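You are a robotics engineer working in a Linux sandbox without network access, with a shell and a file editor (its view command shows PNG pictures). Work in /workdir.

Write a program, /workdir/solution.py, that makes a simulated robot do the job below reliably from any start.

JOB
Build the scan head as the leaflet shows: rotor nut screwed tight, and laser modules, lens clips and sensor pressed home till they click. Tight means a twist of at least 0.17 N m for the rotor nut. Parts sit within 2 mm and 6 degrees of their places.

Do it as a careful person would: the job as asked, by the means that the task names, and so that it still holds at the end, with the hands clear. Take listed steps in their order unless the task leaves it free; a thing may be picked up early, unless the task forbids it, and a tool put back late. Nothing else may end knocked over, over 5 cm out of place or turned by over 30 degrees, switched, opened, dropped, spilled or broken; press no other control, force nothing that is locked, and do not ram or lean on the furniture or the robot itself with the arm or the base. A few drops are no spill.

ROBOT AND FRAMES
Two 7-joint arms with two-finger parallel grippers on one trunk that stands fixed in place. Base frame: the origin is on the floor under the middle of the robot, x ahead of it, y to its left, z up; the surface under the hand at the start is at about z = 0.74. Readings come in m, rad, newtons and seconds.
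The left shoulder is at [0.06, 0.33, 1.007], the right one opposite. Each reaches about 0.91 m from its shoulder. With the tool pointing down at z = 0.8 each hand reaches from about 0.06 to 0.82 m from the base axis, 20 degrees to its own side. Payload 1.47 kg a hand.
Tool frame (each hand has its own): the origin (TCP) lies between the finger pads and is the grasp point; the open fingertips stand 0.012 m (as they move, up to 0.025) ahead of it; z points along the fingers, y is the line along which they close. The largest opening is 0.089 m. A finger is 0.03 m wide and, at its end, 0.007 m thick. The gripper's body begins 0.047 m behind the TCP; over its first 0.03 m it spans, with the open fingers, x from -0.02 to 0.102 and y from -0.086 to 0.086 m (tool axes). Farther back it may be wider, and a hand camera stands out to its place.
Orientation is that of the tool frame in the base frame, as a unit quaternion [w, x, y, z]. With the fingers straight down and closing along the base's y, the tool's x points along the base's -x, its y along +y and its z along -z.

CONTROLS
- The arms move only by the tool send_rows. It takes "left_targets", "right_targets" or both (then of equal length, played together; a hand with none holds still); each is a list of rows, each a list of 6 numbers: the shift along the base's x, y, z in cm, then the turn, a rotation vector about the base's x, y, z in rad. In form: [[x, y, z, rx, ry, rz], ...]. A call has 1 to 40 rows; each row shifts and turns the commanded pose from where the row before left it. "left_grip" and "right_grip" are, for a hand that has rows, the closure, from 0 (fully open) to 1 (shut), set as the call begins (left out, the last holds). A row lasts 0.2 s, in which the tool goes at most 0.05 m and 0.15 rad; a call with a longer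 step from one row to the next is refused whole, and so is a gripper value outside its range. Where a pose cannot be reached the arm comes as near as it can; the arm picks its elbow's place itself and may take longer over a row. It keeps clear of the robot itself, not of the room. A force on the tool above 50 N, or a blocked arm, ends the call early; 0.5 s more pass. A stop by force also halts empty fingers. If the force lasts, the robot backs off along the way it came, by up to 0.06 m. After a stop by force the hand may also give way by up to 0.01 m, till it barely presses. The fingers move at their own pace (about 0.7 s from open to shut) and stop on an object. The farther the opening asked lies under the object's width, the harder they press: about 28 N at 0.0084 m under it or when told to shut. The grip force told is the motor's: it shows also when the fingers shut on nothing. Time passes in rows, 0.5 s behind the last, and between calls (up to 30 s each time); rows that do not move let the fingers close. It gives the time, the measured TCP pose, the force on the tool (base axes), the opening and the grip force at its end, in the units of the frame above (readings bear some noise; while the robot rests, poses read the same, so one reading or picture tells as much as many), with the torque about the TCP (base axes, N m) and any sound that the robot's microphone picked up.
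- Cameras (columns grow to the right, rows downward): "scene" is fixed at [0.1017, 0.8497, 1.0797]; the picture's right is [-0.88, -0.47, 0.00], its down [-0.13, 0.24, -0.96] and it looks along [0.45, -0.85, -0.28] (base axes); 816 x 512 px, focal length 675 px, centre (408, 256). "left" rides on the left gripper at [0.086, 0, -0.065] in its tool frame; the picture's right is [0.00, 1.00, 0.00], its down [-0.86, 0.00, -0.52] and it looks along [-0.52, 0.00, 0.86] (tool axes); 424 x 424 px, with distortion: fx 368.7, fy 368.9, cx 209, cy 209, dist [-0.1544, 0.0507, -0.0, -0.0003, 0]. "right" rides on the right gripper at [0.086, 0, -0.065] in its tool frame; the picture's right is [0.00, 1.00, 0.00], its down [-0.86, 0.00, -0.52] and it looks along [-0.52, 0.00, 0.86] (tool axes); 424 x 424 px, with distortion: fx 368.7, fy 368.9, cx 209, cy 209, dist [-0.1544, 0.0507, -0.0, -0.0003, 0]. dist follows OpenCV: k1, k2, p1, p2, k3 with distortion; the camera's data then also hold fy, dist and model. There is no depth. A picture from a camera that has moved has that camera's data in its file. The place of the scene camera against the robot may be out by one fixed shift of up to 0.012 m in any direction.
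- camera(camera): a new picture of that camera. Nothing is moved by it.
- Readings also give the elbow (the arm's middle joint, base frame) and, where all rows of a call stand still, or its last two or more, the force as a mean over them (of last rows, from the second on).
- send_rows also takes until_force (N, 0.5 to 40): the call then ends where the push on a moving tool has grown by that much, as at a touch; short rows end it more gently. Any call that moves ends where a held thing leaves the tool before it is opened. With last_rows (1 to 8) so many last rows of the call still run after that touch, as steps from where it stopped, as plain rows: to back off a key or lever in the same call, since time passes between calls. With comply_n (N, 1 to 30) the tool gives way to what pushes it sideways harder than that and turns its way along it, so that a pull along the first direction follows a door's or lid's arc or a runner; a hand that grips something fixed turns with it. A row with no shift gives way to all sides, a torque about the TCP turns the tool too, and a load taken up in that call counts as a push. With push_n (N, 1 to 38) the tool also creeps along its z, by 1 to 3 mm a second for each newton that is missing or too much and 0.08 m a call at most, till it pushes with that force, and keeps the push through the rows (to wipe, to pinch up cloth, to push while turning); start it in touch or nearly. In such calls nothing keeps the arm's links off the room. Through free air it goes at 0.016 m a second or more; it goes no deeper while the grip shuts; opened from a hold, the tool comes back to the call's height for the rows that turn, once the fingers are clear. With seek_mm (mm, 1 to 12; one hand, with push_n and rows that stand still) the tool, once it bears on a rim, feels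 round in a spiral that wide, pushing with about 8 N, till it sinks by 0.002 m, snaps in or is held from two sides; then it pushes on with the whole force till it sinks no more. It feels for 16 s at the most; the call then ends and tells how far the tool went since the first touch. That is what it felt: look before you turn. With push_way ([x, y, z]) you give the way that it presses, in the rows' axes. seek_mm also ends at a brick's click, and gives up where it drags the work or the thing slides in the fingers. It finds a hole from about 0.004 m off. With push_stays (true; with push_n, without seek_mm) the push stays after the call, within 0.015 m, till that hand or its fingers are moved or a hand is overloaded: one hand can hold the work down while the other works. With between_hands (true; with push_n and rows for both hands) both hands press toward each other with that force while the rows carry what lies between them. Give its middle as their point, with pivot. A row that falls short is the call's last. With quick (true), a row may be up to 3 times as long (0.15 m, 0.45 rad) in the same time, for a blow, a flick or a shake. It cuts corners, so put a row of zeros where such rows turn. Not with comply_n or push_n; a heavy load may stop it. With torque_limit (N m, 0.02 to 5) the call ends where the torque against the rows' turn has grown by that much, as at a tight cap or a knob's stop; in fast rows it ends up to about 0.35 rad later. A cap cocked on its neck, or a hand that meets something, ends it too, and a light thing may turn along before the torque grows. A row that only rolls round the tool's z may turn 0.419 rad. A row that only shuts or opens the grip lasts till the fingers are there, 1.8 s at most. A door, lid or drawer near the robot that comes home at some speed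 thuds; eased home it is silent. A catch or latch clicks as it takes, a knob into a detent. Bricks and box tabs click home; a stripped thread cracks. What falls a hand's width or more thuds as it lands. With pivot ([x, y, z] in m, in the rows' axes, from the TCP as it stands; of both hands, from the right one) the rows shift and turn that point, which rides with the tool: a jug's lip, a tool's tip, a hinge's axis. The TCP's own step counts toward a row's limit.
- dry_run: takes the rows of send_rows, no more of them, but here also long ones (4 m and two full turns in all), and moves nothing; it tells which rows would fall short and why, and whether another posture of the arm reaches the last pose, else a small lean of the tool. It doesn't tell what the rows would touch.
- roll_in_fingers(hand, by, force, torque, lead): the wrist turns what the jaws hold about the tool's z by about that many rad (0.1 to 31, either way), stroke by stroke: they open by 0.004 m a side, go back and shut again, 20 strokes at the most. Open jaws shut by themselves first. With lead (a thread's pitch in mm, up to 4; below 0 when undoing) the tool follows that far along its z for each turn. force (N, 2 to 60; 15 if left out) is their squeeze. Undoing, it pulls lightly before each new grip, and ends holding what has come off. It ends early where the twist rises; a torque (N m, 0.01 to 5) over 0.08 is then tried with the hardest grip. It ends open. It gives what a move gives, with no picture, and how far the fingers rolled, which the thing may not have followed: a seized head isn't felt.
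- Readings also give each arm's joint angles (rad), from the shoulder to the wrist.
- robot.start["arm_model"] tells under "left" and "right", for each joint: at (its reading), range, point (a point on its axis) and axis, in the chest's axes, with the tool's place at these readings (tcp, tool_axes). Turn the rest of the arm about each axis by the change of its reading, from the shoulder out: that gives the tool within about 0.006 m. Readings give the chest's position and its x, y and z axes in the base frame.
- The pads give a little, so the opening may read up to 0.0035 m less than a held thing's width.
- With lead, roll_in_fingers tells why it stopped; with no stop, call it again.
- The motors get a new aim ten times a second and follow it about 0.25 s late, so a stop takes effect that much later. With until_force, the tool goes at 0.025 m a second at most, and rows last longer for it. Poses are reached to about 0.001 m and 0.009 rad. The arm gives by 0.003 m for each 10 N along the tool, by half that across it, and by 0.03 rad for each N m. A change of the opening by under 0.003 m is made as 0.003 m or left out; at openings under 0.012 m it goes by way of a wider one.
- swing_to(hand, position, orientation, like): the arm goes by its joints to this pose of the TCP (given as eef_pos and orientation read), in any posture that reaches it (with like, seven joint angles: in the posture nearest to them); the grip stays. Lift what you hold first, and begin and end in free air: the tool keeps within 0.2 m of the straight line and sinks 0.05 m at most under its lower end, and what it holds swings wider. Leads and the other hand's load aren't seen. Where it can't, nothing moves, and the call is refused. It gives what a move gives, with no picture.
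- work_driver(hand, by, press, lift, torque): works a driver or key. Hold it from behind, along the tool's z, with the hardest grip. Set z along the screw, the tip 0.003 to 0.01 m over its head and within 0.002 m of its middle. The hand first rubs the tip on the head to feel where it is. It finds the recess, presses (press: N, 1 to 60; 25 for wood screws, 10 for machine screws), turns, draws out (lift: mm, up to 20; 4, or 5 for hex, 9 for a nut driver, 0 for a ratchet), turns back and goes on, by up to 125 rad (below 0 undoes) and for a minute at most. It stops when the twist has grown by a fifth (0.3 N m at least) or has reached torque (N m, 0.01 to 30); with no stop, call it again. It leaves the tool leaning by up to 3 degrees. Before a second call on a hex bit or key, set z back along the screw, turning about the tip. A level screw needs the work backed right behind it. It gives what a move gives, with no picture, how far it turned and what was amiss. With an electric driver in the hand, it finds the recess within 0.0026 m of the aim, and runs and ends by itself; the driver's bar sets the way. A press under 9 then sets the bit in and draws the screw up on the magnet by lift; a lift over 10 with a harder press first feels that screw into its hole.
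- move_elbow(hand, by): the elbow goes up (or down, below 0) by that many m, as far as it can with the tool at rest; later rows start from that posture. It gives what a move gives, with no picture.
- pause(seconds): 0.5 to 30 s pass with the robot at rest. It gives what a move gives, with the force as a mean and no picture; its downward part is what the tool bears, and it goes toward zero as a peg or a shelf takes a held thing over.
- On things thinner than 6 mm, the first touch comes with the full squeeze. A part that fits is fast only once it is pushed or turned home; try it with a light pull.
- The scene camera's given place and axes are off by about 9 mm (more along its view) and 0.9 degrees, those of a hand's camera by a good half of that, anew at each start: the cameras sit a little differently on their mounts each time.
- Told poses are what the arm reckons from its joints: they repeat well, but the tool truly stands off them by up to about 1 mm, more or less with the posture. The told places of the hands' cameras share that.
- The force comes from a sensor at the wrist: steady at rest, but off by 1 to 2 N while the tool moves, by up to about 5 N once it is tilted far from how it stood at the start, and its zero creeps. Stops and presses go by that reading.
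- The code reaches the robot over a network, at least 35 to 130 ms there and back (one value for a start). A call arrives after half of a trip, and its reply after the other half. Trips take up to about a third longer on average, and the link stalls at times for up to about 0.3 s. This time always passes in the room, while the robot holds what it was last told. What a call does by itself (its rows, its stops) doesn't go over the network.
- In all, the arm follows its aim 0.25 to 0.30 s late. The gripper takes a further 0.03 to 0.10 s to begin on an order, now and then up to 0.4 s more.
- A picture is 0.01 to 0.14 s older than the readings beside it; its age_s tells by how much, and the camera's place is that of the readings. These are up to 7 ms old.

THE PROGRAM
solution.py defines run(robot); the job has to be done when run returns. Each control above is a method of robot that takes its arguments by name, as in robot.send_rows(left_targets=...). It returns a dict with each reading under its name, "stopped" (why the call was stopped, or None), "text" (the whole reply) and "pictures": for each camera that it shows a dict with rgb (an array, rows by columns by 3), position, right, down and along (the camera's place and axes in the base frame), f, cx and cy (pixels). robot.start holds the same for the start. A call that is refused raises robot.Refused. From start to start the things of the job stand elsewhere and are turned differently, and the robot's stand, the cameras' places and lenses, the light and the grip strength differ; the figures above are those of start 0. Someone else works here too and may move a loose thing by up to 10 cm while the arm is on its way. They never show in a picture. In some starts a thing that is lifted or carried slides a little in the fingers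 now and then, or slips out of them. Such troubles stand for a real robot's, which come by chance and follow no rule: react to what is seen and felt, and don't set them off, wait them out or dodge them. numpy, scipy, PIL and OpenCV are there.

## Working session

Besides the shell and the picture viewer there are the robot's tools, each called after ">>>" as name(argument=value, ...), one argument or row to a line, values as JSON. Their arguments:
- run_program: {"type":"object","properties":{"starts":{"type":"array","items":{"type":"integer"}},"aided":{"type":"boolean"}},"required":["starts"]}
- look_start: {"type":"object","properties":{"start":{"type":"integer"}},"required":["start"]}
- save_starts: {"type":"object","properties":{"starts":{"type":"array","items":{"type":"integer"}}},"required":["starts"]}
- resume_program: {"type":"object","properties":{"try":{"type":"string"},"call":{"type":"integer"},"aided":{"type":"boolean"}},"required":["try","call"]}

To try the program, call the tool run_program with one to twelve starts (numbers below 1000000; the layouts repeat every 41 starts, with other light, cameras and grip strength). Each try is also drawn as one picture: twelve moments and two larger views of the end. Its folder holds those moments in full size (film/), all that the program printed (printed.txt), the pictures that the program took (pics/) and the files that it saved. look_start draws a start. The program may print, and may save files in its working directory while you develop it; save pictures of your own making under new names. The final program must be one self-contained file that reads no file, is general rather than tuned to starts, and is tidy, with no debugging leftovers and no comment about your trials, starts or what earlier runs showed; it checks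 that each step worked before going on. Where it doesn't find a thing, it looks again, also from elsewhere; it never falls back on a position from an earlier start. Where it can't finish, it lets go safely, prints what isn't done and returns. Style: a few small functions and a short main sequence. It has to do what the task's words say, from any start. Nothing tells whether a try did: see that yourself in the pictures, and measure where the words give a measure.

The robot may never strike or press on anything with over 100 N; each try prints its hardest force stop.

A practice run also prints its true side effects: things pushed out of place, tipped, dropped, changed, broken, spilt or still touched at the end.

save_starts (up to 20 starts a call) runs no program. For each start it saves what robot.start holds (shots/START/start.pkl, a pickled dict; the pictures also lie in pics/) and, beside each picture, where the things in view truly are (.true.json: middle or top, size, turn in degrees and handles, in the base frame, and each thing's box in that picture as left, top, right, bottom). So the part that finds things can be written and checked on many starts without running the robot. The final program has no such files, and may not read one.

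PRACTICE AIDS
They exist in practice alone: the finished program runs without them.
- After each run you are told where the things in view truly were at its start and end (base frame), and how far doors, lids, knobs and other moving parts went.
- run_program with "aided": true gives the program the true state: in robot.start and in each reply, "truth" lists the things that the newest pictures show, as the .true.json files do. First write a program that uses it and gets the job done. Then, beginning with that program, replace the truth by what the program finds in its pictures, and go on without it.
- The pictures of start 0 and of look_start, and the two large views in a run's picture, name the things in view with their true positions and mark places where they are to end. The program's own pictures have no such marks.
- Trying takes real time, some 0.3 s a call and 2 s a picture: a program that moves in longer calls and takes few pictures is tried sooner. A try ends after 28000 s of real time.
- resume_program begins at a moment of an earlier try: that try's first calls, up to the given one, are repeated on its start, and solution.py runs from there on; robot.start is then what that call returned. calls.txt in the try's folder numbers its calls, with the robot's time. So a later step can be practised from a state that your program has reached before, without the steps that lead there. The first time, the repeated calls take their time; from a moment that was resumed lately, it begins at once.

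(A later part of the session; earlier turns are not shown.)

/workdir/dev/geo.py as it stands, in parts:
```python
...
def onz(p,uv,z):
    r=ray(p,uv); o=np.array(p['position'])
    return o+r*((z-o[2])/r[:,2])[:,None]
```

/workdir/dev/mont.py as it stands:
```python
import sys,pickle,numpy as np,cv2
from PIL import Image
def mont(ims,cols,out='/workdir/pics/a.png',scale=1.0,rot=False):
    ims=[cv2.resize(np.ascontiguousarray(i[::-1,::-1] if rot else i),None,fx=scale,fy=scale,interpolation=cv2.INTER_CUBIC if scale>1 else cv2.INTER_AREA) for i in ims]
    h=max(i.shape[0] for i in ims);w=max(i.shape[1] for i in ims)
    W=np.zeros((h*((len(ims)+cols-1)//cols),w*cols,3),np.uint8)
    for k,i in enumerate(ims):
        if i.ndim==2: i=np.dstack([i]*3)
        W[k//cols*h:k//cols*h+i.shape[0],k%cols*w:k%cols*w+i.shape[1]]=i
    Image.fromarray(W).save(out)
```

View /workdir/pics/a.png

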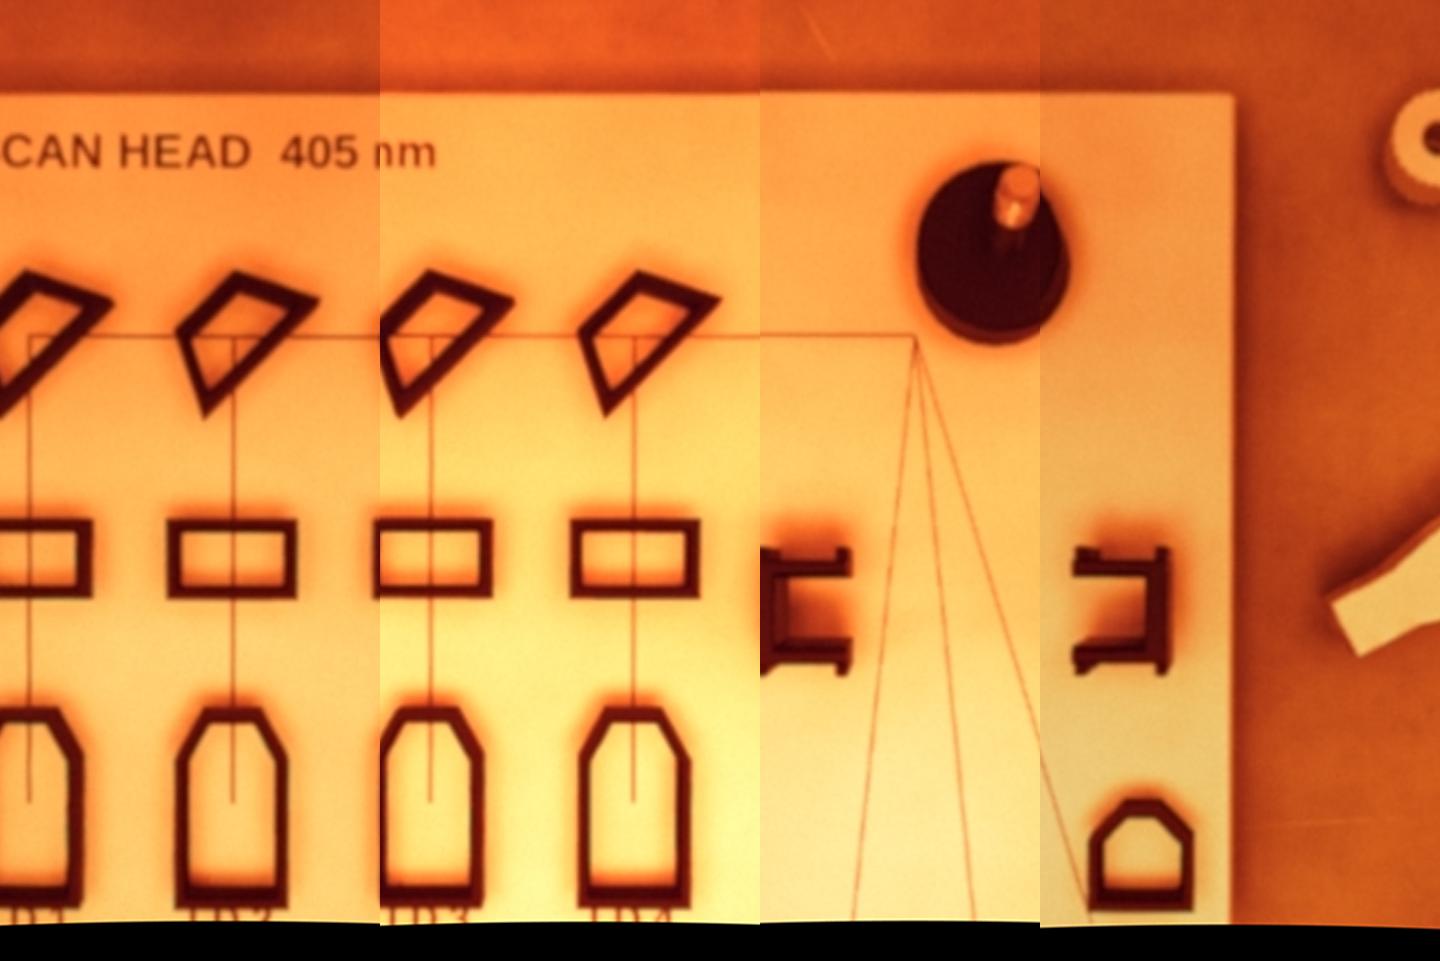

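```bash
cd /workdir/dev; cat > v0.py <<'E'
import numpy as np, cv2, pickle
from scipy.spatial.transform import Rotation
from mont import mont
MM=1e-3
def rot(v): return Rotation.from_rotvec(v).as_matrix()
def pose(p=(0,0,0),R=None):
    T=np.eye(4); T[:3,3]=p
    if R is not None: T[:3,:3]=R
    return T
def twist(x): return pose(x[:3],rot(x[3:6]))
def apply(T,P): return P@T[:3,:3].T+T[:3,3]
inv=np.linalg.inv
def unit(v): return v/np.maximum(np.linalg.norm(v,axis=-1,keepdims=True),1e-12)
MOUNT=pose([0.086,0,-0.065],np.array([[0,1,0],[-0.8553,0,-0.5181],[-0.5181,0,0.8553]]).T)
BENCH,PLATE,WHITE,BLACK,RED,BRASS=range(6)
TONES=np.array([[(210,90,30)]*2,[(190,80,35),(255,190,95)],[(215,105,52),(250,190,95)],[(50,12,14),(85,25,22)],[(175,8,12),(250,25,45)],[(220,115,45),(240,150,60)]],float)
def prism(poly,z0,z1,mat,axes=(0,1,2)):
    poly=np.asarray(poly,float); V=np.zeros((2,len(poly),3))
    V[:,:,axes[0]]=poly[:,0]; V[:,:,axes[1]]=poly[:,1]; V[0,:,axes[2]]=z0; V[1,:,axes[2]]=z1
    return V*MM,mat
def rect(x0,x1,y0,y1): return np.array([(x0,y0),(x1,y0),(x1,y1),(x0,y1)],float)
def box(x0,x1,y0,y1,z0,z1,mat): return prism(rect(x0,x1,y0,y1),z0,z1,mat)
def disc(r,n=24,at=(0,0),phase=0.5):
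    a=(np.arange(n)+phase)*2*np.pi/n; return np.c_[np.cos(a),np.sin(a)]*r+at
def grown(poly,by):
    e=unit(np.roll(poly,-1,0)-poly); n=np.c_[e[:,1],-e[:,0]]; m=np.roll(n,1,0)
    return poly+by*(n+m)/(1+(n*m).sum(1))[:,None]
def walls(inner,outer,z0,z1,mat):
    n=len(inner); return [prism([inner[i],outer[i],outer[(i+1)%n],inner[(i+1)%n]],z0,z1,mat) for i in range(n)]
def moved(pieces,T): return [(apply(T,V),m) for V,m in pieces]
class Model:
    def __init__(s,pieces,step=0.0015):
        s.pieces=pieces; most=max(V.shape[1] for V,_ in pieces)+2
        s.planes=np.tile([0,0,0,1.],(len(pieces),most,1)); s.mat=np.array([m for _,m in pieces]); I=[]; base=0
        for k,(V,_) in enumerate(pieces):
            n=V.shape[1]; a,b=V; c=V.mean((0,1)); cap=np.cross(a[1]-a[0],a[2]-a[0])
            N=unit(np.vstack([np.cross(np.roll(a,-1,0)-a,b-a),cap,cap])); Q=np.vstack([a,a[0],b[0]])
            N*=np.sign(((Q-c)*N).sum(1))[:,None]; s.planes[k,:n+2]=np.c_[N,(N*Q).sum(1)]
            i=np.arange(n); j=(i+1)%n; I.append(base+np.vstack([np.c_[i,j],np.c_[i,j]+n,np.c_[i,i+n]])); base+=2*n
        s.verts=np.vstack([V.reshape(-1,3) for V,_ in pieces]); I=np.vstack(I)
        s.centre=np.array([V.mean((0,1)) for V,_ in pieces]); s.radius=np.array([np.linalg.norm(V-V.mean((0,1)),axis=2).max() for V,_ in pieces])
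        D=s.verts[I[:,1]]-s.verts[I[:,0]]; L=np.linalg.norm(D,axis=1); cnt=np.round(L/step).astype(int); cnt[(cnt==0)&(L>0.0006)]=1
        e=np.repeat(np.arange(len(I)),cnt); s.t=(np.arange(len(e))-np.repeat(np.cumsum(cnt)-cnt,cnt)+0.5)/cnt[e]; s.I=I[e]
        s.points=s.at(s.verts); s.tangents=unit(D[e])
    def at(s,V): return V[s.I[:,0]]*(1-s.t[:,None])+V[s.I[:,1]]*s.t[:,None]
def cast(eye,rays,scene):
    depth=np.full(len(rays),np.inf); colour=np.tile(TONES[BENCH,0],(len(rays),1)); owner=np.full(len(rays),-1)
    for k,(m,T) in enumerate(scene):
        o=(eye-T[:3,3])@T[:3,:3]; d=rays@T[:3,:3]; c=m.centre-o
        r,p=np.nonzero((d@c.T)**2>(c*c).sum(1)-m.radius**2)
        if not len(r): continue
        N=m.planes[p]; den=np.einsum('ijk,ik->ij',N[...,:3],d[r]); num=(m.planes[...,3]-m.planes[...,:3]@o)[p]
        t=num/np.where(np.abs(den)<1e-12,1e-12,den); near=np.where(den<=-1e-12,t,-np.inf); f=near.argmax(1); t0=near.max(1)
        hit=np.flatnonzero((t0<np.where(den>-1e-12,t,np.inf).min(1))&(t0>0)&(t0<depth[r])); hit=hit[np.argsort(-t0[hit])]
        up=np.clip(N[hit,f[hit],:3]@T[2,:3],0,1)[:,None]; tone=TONES[m.mat[p[hit]]]
        depth[r[hit]]=t0[hit]; colour[r[hit]]=tone[:,0]*(1-up)+tone[:,1]*up; owner[r[hit]]=k
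    return depth,colour,owner
class View:
    def __init__(s,pic,fix=np.eye(4)):
        s.pic=pic; s.f=pic['f']; s.c=231.5
        K=np.array([[pic['f'],0,pic['cx']],[0,pic['fy'],pic['cy']],[0,0,1]]); K2=np.array([[s.f,0,s.c],[0,s.f,s.c],[0,0,1]])
        mx,my=cv2.initUndistortRectifyMap(K,np.array(pic['dist'],float),None,K2,(464,464),cv2.CV_32FC1)
        s.rgb=cv2.remap(pic['rgb'].astype('f4'),mx,my,cv2.INTER_CUBIC,borderMode=cv2.BORDER_REPLICATE)
        s.valid=(mx>2)&(my>2)&(mx<421)&(my<421); s.smooth=cv2.GaussianBlur(s.rgb,(0,0),0.6)
        s.told=pose(pic['position'],Rotation.from_matrix(np.array([pic['right'],pic['down'],pic['along']]).T).as_matrix())
        s.tool=s.told@inv(MOUNT); s.T=s.told@fix
    def project(s,P):
        C=(P-s.T[:3,3])@s.T[:3,:3]; return C[...,:2]/C[...,2:]*s.f+s.c
    def edges(s,m,T,others=()):
        P=apply(T,m.points); eye=s.T[:3,3]; uv=s.project(P); ij=np.clip(np.round(uv).astype(int),0,463)
        k=np.flatnonzero(s.valid[ij[:,1],ij[:,0]]&((P-eye)@s.T[:3,2]>0.02)&(np.abs(uv-s.c).max(1)<230))
        P=P[k]; dist=np.linalg.norm(P-eye,axis=1); d=unit(P-eye); side=np.cross(d,m.tangents[k]@T[:3,:3].T); ok=np.linalg.norm(side,axis=1)>0.3; side=unit(side)
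        rays=unit(d+side*np.array([-1.6,-0.03,0.03,1.6])[:,None,None]/s.f)
        depth,col,_=cast(eye,rays.reshape(-1,3),[(m,T),*others]); depth=depth.reshape(4,-1); col=col.reshape(4,-1,3)
        step=col[2]-col[1]; size=np.linalg.norm(step,axis=1)
        ok&=(np.abs(depth[1:3].min(0)-dist)<0.0005)&(size>45)&(np.linalg.norm(col[0]-col[1],axis=1)<0.45*size)&(np.linalg.norm(col[3]-col[2],axis=1)<0.45*size)
        return k[ok],side[ok],unit(step[ok])
    def match(s,P,side,hue,reach):
        uv=s.project(P); n=unit(s.project(P+side*1e-4)-uv)
        tt=np.cross(side,unit(P-s.T[:3,3])); t=unit(s.project(P+tt*1e-4)-uv); n=unit(n-t*(n*t).sum(1)[:,None])
        off=np.arange(-reach-1,reach+1.01,0.5); G=(uv[:,None]+n[:,None]*off[:,None]).astype('f4')
        prof=sum(cv2.remap(s.smooth,*(G+(t*a).astype('f4')[:,None]).transpose(2,0,1).copy(),cv2.INTER_CUBIC) for a in (-1,0,1))/3
        g=np.einsum('ijk,ik->ij',prof[:,2:]-prof[:,:-2],hue); off=off[1:-1]
        peak=(g[:,1:-1]>=g[:,:-2])&(g[:,1:-1]>g[:,2:]); j=(g[:,1:-1]*peak*np.exp(-0.5*(off[1:-1]/reach)**2)).argmax(1)+1; i=np.arange(len(P))
        a,b,c=g[i,j-1],g[i,j],g[i,j+1]; sub=np.clip(0.5*(a-c)/np.minimum(a-2*b+c,-1e-6),-1,1)
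        return uv,n,off[j]+0.5*sub,b*peak[i,j-1]
def draw(v,scene,z=2,win=None):
    im=cv2.resize(np.clip(v.rgb,0,255).astype('u1'),None,fx=z,fy=z,interpolation=cv2.INTER_CUBIC)
    for i,(m,T) in enumerate(scene):
        k,_,_=v.edges(m,T,scene[:i]+scene[i+1:])
        for u in (v.project(apply(T,m.points[k]))+0.5)*z-0.5: cv2.circle(im,tuple(np.round(u*16).astype(int)),10,(0,255,255),-1,cv2.LINE_AA,4)
    if win is not None:
        c=v.project(np.array(win[0])); r=win[1]; im=cv2.getRectSubPix(im,(2*r*z,2*r*z),tuple(map(float,np.round(c*z))))
    return im
def bundle(x,sig,setup,views,reaches,verbose=True):
    """x dict of params; setup(x,i)->(pieces,T,camT); numeric jac"""
    keys=[k for k in sig]; x0=dict(x); x=dict(x)
    for reach in reaches:
        A=[];B=[];W=[];per=[]; cache={}
        def geom(x,i,key):
            if key not in cache: cache[key]=setup.shape(x)
            return cache[key]
        m=Model(setup.shape(x)); pts={}
        for k in keys:
            if not k.startswith('_'):
                y=dict(x); y[k]+=1e-2; pts[k]=m.at(np.vstack([V.reshape(-1,3) for V,_ in setup.shape(y)]))
        for i,v in enumerate(views):
            T,v.T=setup.place(x,i); idx,side,hue=v.edges(m,T,setup.others(x,i))
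            if len(idx)<5: continue
            P=apply(T,m.points[idx]); uv,n,off,st=v.match(P,side,hue,reach); J=np.zeros((len(idx),len(keys))); f0=v.f
            lum=np.sign(hue@[0.3,0.6,0.1]); bk='_bias'+v.pic['hand'][0]; off=off-x.get(bk,0)*lum
            for j,k in enumerate(keys):
                if k.startswith('_v') and int(k[2:].split('.')[0])!=i: continue
                if k==bk: J[:,j]=lum; continue
                y=dict(x); y[k]+=1e-2; T2,v.T=setup.place(y,i)
                J[:,j]=((v.project(apply(T2,pts.get(k,m.points)[idx]))-uv)*n).sum(1)/1e-2
            T,v.T=setup.place(x,i)
            A.append(J);B.append(off);W.append(np.clip((st-4)/20,0,1)); per.append(np.median(np.abs(off[st>8])) if (st>8).any() else 9)
        A=np.vstack(A);B=np.concatenate(B);W=np.concatenate(W); pr=np.array([1/sig[k]**2 for k in keys]); d0=np.array([x0[k]-x[k] for k in keys]); d=np.zeros(len(keys))
        for it in range(6):
            w=W/(1+((B-A@d)/max(0.3,reach*0.6**it/2))**2)/0.7**2; H=A.T@(A*w[:,None])+np.diag(pr); d=np.linalg.solve(H,A.T@(w*B)+pr*d0)
        for k,dd in zip(keys,d): x[k]+=dd
    if verbose:
        sd=np.sqrt(np.diag(inv(H))); print(' '.join(f'{k}={x[k]:.2f}({s:.2f})' for k,s in zip(keys,sd) if not k.startswith('_v'))); print('med res',np.round(per,2))
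    for i,v in enumerate(views): T,v.T=setup.place(x,i)
    return x
def tw(x,pre): return twist(np.array([x.get(pre+k,0) for k in 'xyzabc'])*[MM,MM,MM,0.01,0.01,0.01])
def fingers(width,x={}):
    tip=12+np.sqrt(55**2-((width/MM-17.9)/2)**2)-42; w=width/MM/2; out=[]
    for sg in (-1,1): out+=[box(-17,17,sg*(w-1),sg*(w+9),tip-25,tip+2,BLACK),box(-18,18,sg*(w-1),sg*(w+16),-50,tip-18,BLACK)]
    return out
E
cat > fitplate.py <<'E'
from v0 import *
S=[s for s in pickle.load(open('../runs/006_start0/shots.pkl','rb')) if s['tag']=='plate']
S4=pickle.load(open('../runs/004_start0/shots.pkl','rb'))[12:16]
for s in S4: s['width']=0.0888
views=[View(s) for s in S4+S]
def sock(poly,x,T,h): return moved(walls(poly,grown(poly,x['wall']),0,h,BLACK),T)
def cham(w,y0,y1,y2,nw): return np.array([(-w,y0),(w,y0),(w,y1),(nw,y2),(-nw,y2),(-w,y1)])
class Setup:
    def shape(s,x):
        P=[box(x['px0'],x['px1'],x['py0'],x['py1'],-x['pt'],0,PLATE)]
        for i in range(4):
            X=-130+x['pitch']*i
            P+=sock(np.array([(-x['mw'],-x['mt']),(x['mw'],-x['mt']),(x['mb'],x['mt']),(-x['mb'],x['mt'])]),x,pose([(X+x['mx'])*MM,x['my']*MM,0],rot([0,0,np.radians(x['ma'])])),x['mh'])
            P+=sock(rect(-x['cw'],x['cw'],-x['ct'],x['ct']),x,pose([(X+x['cx'])*MM,x['cy']*MM,0]),x['ch'])
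            P+=sock(cham(x['lw'],x['l0'],x['l1'],x['l2'],x['ln']),x,pose([X*MM,0,0]),x['lh'])
        P+=sock(cham(x['sw'],x['s0'],x['s1'],x['s2'],x['sn']),x,pose([x['sx']*MM,0,0]),x['sh'])
        P+=[prism(disc(x['hr'],32,(x['hx'],x['hy'])),0,x['hh'],BLACK),prism(disc(x['sr'],16,(x['hx'],x['hy'])),x['hh'],x['sph'],BRASS)]
        for a in (-1,1):
            X=lambda u:x['bx']+a*u
            P.append(box(X(x['b1']),X(x['b2']),x['by']-x['bo'],x['by']+x['bo'],0,x['bh'],BLACK))
            for b in (-1,1):
                Y=lambda u:x['by']+b*u
                P.append(box(X(x['b0']),X(x['b2']),Y(x['bi']),Y(x['bo']),0,x['bh'],BLACK))
                P.append(box(X(x['b0']),X(x['r1']),Y(x['bo']),Y(x['ro']),x['r0'],x['rh'],BLACK))
                P.append(box(X(x['r2']),X(x['r3']),Y(x['bo']),Y(x['ro']),x['r0'],x['rh'],BLACK))
        return P
    def place(s,x,i):
        v=views[i]; h=v.pic['hand'][0]; v.f=v.pic['f']*(1+x.get('_f'+h,0)/100)
        return pose([0.397,0.0865-0.047,0.752],rot([0,0,-np.pi/2]))@tw(x,'_p'), v.told@tw(x,'_'+h)@tw(x,f'_v{i}.')
    def others(s,x,i): return [(Model(fingers(views[i].pic['width'])),views[i].tool)]
shape=dict(px0=-170,px1=170,py0=-110,py1=110,pt=12,pitch=50,wall=3,mw=15,mt=6.6,mb=8,mx=-1,my=50,ma=45,mh=7,cw=12.6,ct=6.6,cx=0,cy=-6.5,ch=7,lw=10.6,l0=-89,l1=-57,l2=-47,ln=5,lh=7,sw=9.6,s0=-90,s1=-77,s2=-70,sn=4,sx=147,sh=7,hr=18.5,hx=110,hy=70,hh=14,sr=4,sph=48,bx=102,by=-19.5,b0=28,b1=46,b2=50,bi=8,bo=12,bh=26,r1=31,r2=48,r3=51,ro=15,r0=0.1,rh=26)
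su=Setup()
if __name__=='__main__':
    x=dict(shape); sig={}
    for k in 'xyzabc': x['_p'+k]=0; sig['_p'+k]=20 if k in 'xyc' else 2 if k=='z' else 0.01
    for h in 'lr':
        for k in 'xyzabc': x[f'_{h}{k}']=0; sig[f'_{h}{k}']=5 if k in 'xyz' else 1
    allv=list(views); views[:]=allv[:4]
    x=bundle(x,{k:s for k,s in sig.items() if k[1]=='p'},su,views,[25,16,10,6,4]); views[:]=allv
    x=bundle(x,sig,su,views,[20,16,12,10,8,6,4])
    for i in range(len(views)):
        for k in 'xyzabc': x[f'_v{i}.{k}']=0; sig[f'_v{i}.{k}']=0.5 if k in 'xyz' else 0.15
    sig.update({k:3 for k in shape if k not in('cy','r0')})
    for h in 'lr': x['_f'+h]=0; sig['_f'+h]=1; x['_bias'+h]=0; sig['_bias'+h]=0.5
    sig['pitch']=0.001
    x=bundle(x,sig,su,views,[8,6,5,4,3,3,2,2])
    print('view noise',np.round(np.array([[x[f'_v{i}.{k}'] for k in 'xyzabc'] for i in range(len(views))]).std(0),2))
    pickle.dump(x,open('plate.pkl','wb'))
    m=Model(su.shape(x)); ims=[]
    for i in (5,7,11,27):
        T,views[i].T=su.place(x,i); ims.append(draw(views[i],[(m,T)]+su.others(x,i))[60:760,60:860])
    mont(ims,2)
E
time python3 fitplate.py
```

```text
_px=2.79(0.02) _py=-0.62(0.03) _pz=3.44(0.06) _pa=-0.01(0.01) _pb=-0.00(0.01) _pc=-0.55(0.03)
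med res [0.91 0.99 1.04 1.21]
_px=4.59(0.01) _py=-0.93(0.01) _pz=1.52(0.03) _pa=-0.04(0.01) _pb=-0.00(0.01) _pc=-0.33(0.01) _lx=-4.99(0.05) _ly=0.86(0.05) _lz=7.86(0.04) _la=0.01(0.02) _lb=0.32(0.02) _lc=-0.04(0.01) _rx=-0.38(0.06) _ry=-0.28(0.05) _rz=0.86(0.04) _ra=0.14(0.02) _rb=-0.50(0.03) _rc=-0.67(0.01)
med res [1.08 1.03 0.92 1.25 1.09 0.55 0.52 0.86 0.88 1.16 1.16 2.28 2.87 2.65
 1.92 0.8  0.85 0.85 0.77 1.13 0.78 0.67 1.41 0.88 1.1  1.07 1.17 1.11
 0.99 0.59 0.88 1.1  0.78 0.77]
_px=4.29(0.10) _py=-0.24(0.10) _pz=1.77(0.35) _pa=-0.04(0.01) _pb=-0.00(0.01) _pc=0.08(0.08) _lx=-5.04(0.17) _ly=0.60(0.23) _lz=10.89(0.36) _la=-0.10(0.05) _lb=0.40(0.06) _lc=-0.12(0.08) _rx=-1.09(0.14) _ry=-0.39(0.19) _rz=3.41(0.38) _ra=0.05(0.05) _rb=-0.18(0.05) _rc=-0.39(0.08) px0=-166.26(0.04) px1=167.09(0.12) py0=-100.68(0.03) py1=107.84(0.03) pt=12.00(3.00) pitch=50.00(0.00) wall=3.36(0.02) mw=14.70(0.03) mt=6.42(0.02) mb=8.25(0.02) mx=0.02(0.02) my=48.52(0.01) ma=45.02(0.04) mh=7.03(0.03) cw=12.41(0.02) ct=6.44(0.01) cx=0.01(0.01) ch=6.92(0.03) lw=10.42(0.01) l0=-86.90(0.02) l1=-55.36(0.05) l2=-46.05(0.02) ln=5.23(0.02) lh=6.89(0.03) sw=11.52(1.55) s0=-90.00(2.68) s1=-76.60(0.53) s2=-74.60(0.30) sn=4.15(1.91) sx=145.58(1.53) sh=7.82(0.79) hr=18.89(0.21) hx=112.14(0.15) hy=69.88(0.21) hh=13.23(0.25) sr=2.04(0.13) sph=49.76(0.35) bx=101.43(0.08) by=-19.72(0.07) b0=24.26(0.17) b1=39.88(0.13) b2=54.33(0.08) bi=6.86(0.11) bo=10.75(0.12) bh=9.27(0.27) r1=31.28(0.22) r2=43.29(0.14) r3=53.56(0.10) ro=14.75(0.09) rh=19.63(0.29) _fl=-0.30(0.08) _biasl=-0.08(0.03) _fr=-0.16(0.10) _biasr=-0.46(0.03)
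med res [0.16 0.11 0.11 0.11 0.16 0.12 0.31 0.27 0.18 0.14 0.07 0.15 0.17 0.16
 0.14 0.14 0.1  0.14 0.13 0.15 0.12 0.14 0.11 0.12 0.11 0.1  0.11 0.11
 0.11 0.1  0.1  0.19 0.11 0.14]
view noise [0.26 0.27 0.24 0.07 0.07 0.05]
real	3m1.859s
user	2m52.256s
sys	1m17.588s
```

View /workdir/pics/a.png

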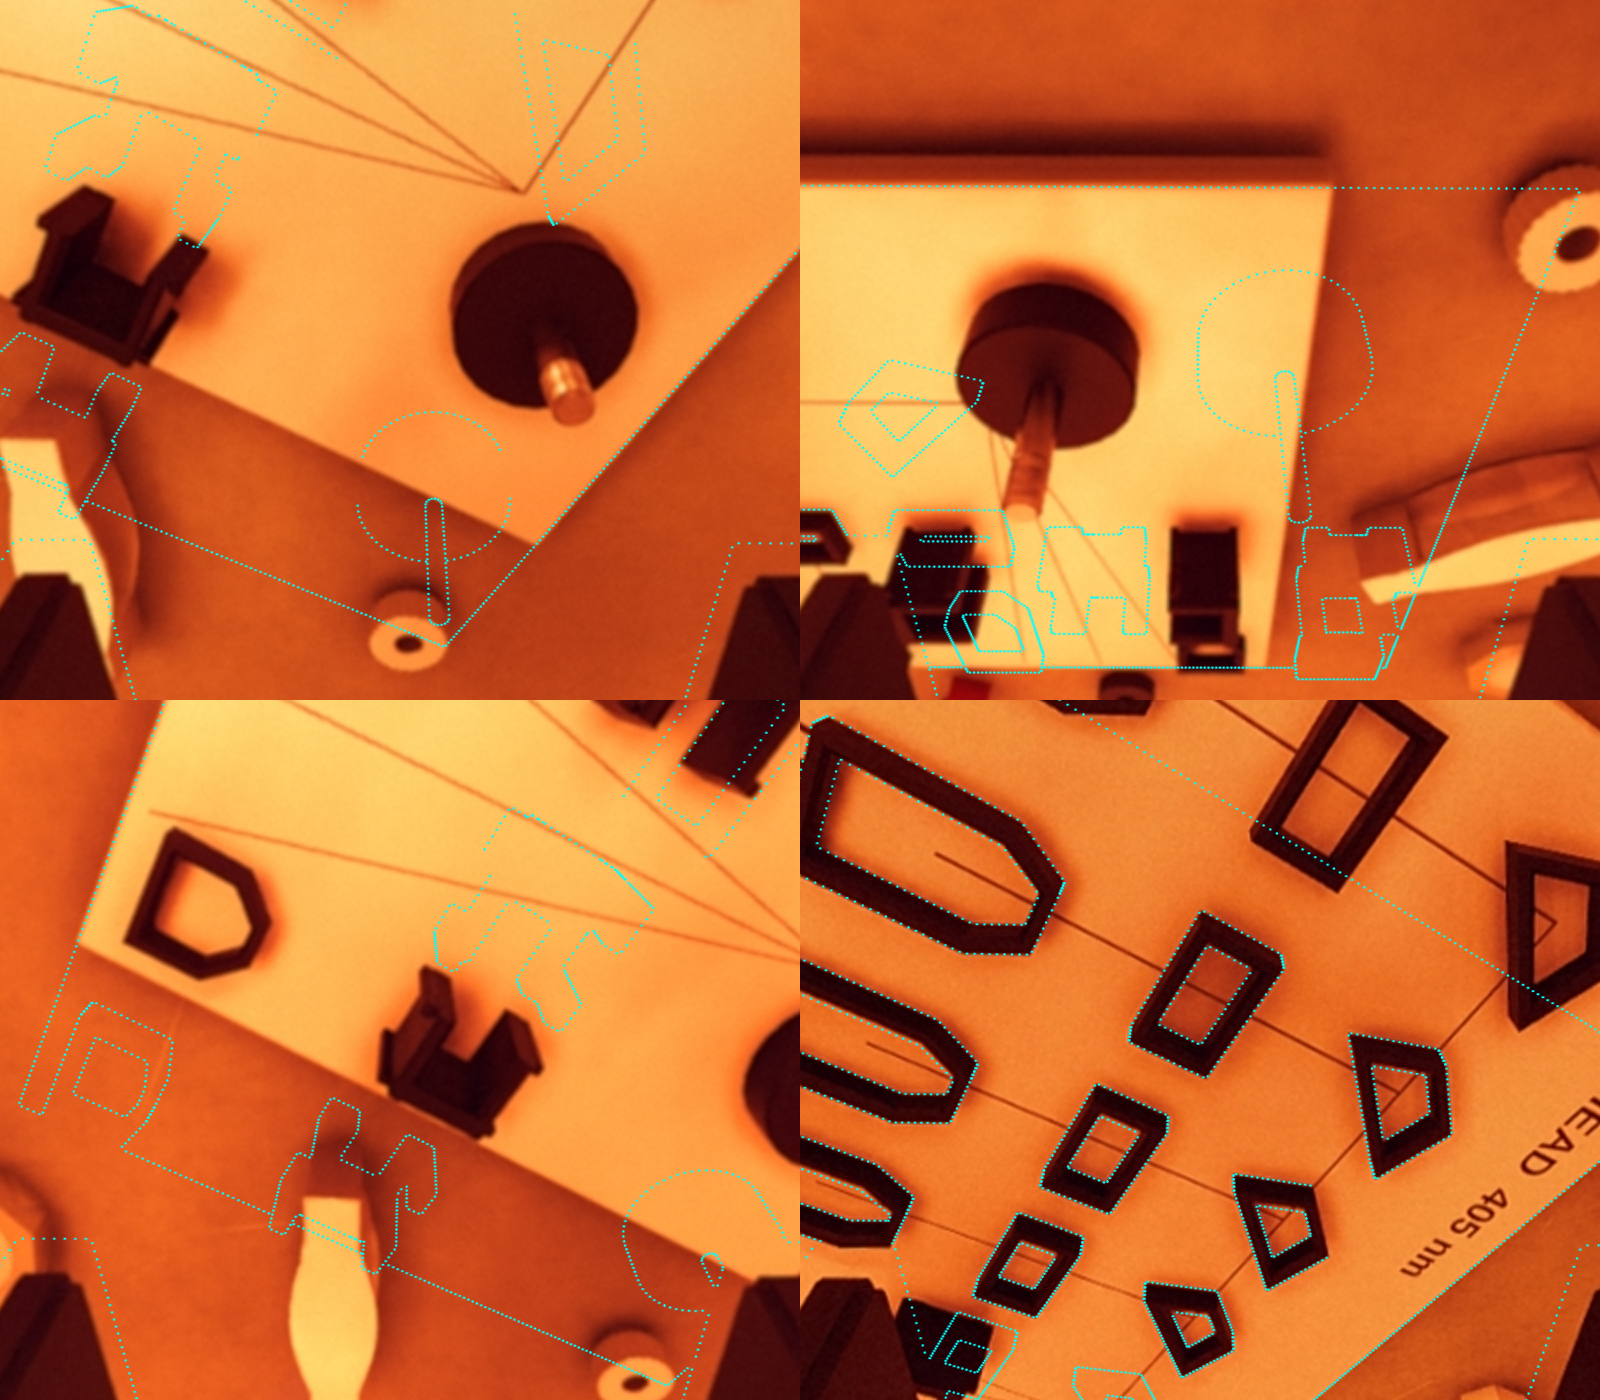

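```bash
cd /workdir/dev; export OPENBLAS_NUM_THREADS=1 MALLOC_TRIM_THRESHOLD_=1000000000 MALLOC_MMAP_THRESHOLD_=1000000000; sed -i 's/0.0865-0.047/0.0865/; s/py0=-110/py0=-101/; s/py1=110/py1=108/; s/l0=-89,l1=-57,l2=-47/l0=-87,l1=-55.5,l2=-46/; s/s0=-90,s1=-77,s2=-70/s0=-88,s1=-76,s2=-69/; s/\[20,16,12,10,8,6,4\]/[16,12,8,5]/' fitplate.py; time python3 fitplate.py
```

```text
_px=-0.48(0.01) _py=-0.10(0.01) _pz=4.80(0.03) _pa=0.00(0.01) _pb=0.00(0.01) _pc=-0.06(0.01)
med res [1.02 0.79 0.45 0.38]
_px=1.44(0.01) _py=-0.26(0.01) _pz=1.38(0.02) _pa=-0.02(0.01) _pb=0.01(0.01) _pc=0.13(0.01) _lx=-5.15(0.03) _ly=0.37(0.03) _lz=10.25(0.03) _la=-0.17(0.01) _lb=0.45(0.02) _lc=0.00(0.01) _rx=-1.17(0.05) _ry=-0.62(0.03) _rz=3.32(0.03) _ra=-0.04(0.01) _rb=-0.15(0.02) _rc=-0.59(0.01)
med res [0.98 0.85 0.59 0.38 1.56 1.23 1.71 0.98 1.27 1.05 1.18 1.45 1.57 1.03
 1.24 0.57 0.45 0.98 0.72 0.98 0.78 0.58 0.41 0.61 0.56 0.41 0.69 0.69
 0.51 0.5  0.41 0.59 0.63 0.95]
_px=1.34(0.09) _py=-0.36(0.11) _pz=1.69(0.34) _pa=-0.01(0.01) _pb=0.01(0.01) _pc=0.10(0.07) _lx=-5.02(0.16) _ly=0.46(0.22) _lz=10.38(0.33) _la=-0.16(0.05) _lb=0.40(0.06) _lc=-0.16(0.07) _rx=-1.10(0.12) _ry=-0.38(0.17) _rz=3.36(0.34) _ra=0.03(0.04) _rb=-0.18(0.04) _rc=-0.44(0.07) px0=-159.11(0.03) px1=169.30(0.03) py0=-100.70(0.02) py1=107.77(0.02) pt=12.00(3.00) pitch=50.00(0.00) wall=3.37(0.02) mw=14.69(0.02) mt=6.41(0.01) mb=8.25(0.02) mx=0.00(0.01) my=48.51(0.01) ma=45.01(0.03) mh=7.01(0.03) cw=12.41(0.01) ct=6.43(0.01) cx=-0.00(0.01) ch=6.93(0.03) lw=10.42(0.01) l0=-86.91(0.02) l1=-55.38(0.04) l2=-46.06(0.02) ln=5.23(0.02) lh=6.88(0.03) sw=9.39(0.02) s0=-87.83(0.04) s1=-75.27(0.06) s2=-68.99(0.04) sn=3.16(0.06) sx=148.04(0.03) sh=7.09(0.05) hr=19.87(0.01) hx=109.98(0.02) hy=65.48(0.02) hh=13.34(0.04) sr=3.99(0.02) sph=45.55(0.11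) bx=105.01(0.02) by=-18.50(0.01) b0=29.71(0.02) b1=45.46(0.04) b2=50.36(0.02) bi=7.30(0.02) bo=11.41(0.02) bh=25.59(0.04) r1=32.41(0.04) r2=47.61(0.04) r3=50.19(0.03) ro=14.23(0.01) rh=22.83(0.06) _fl=-0.01(0.05) _biasl=-0.08(0.02) _fr=-0.08(0.06) _biasr=-0.48(0.02)
med res [0.13 0.13 0.11 0.12 0.15 0.13 0.21 0.12 0.18 0.18 0.16 0.17 0.13 0.2
 0.14 0.2  0.11 0.15 0.14 0.15 0.13 0.15 0.1  0.12 0.11 0.11 0.12 0.13
 0.12 0.1  0.11 0.13 0.14 0.13]
view noise [0.26 0.25 0.21 0.09 0.08 0.04]
real	1m36.705s
user	1m32.680s
sys	0m4.541s
```

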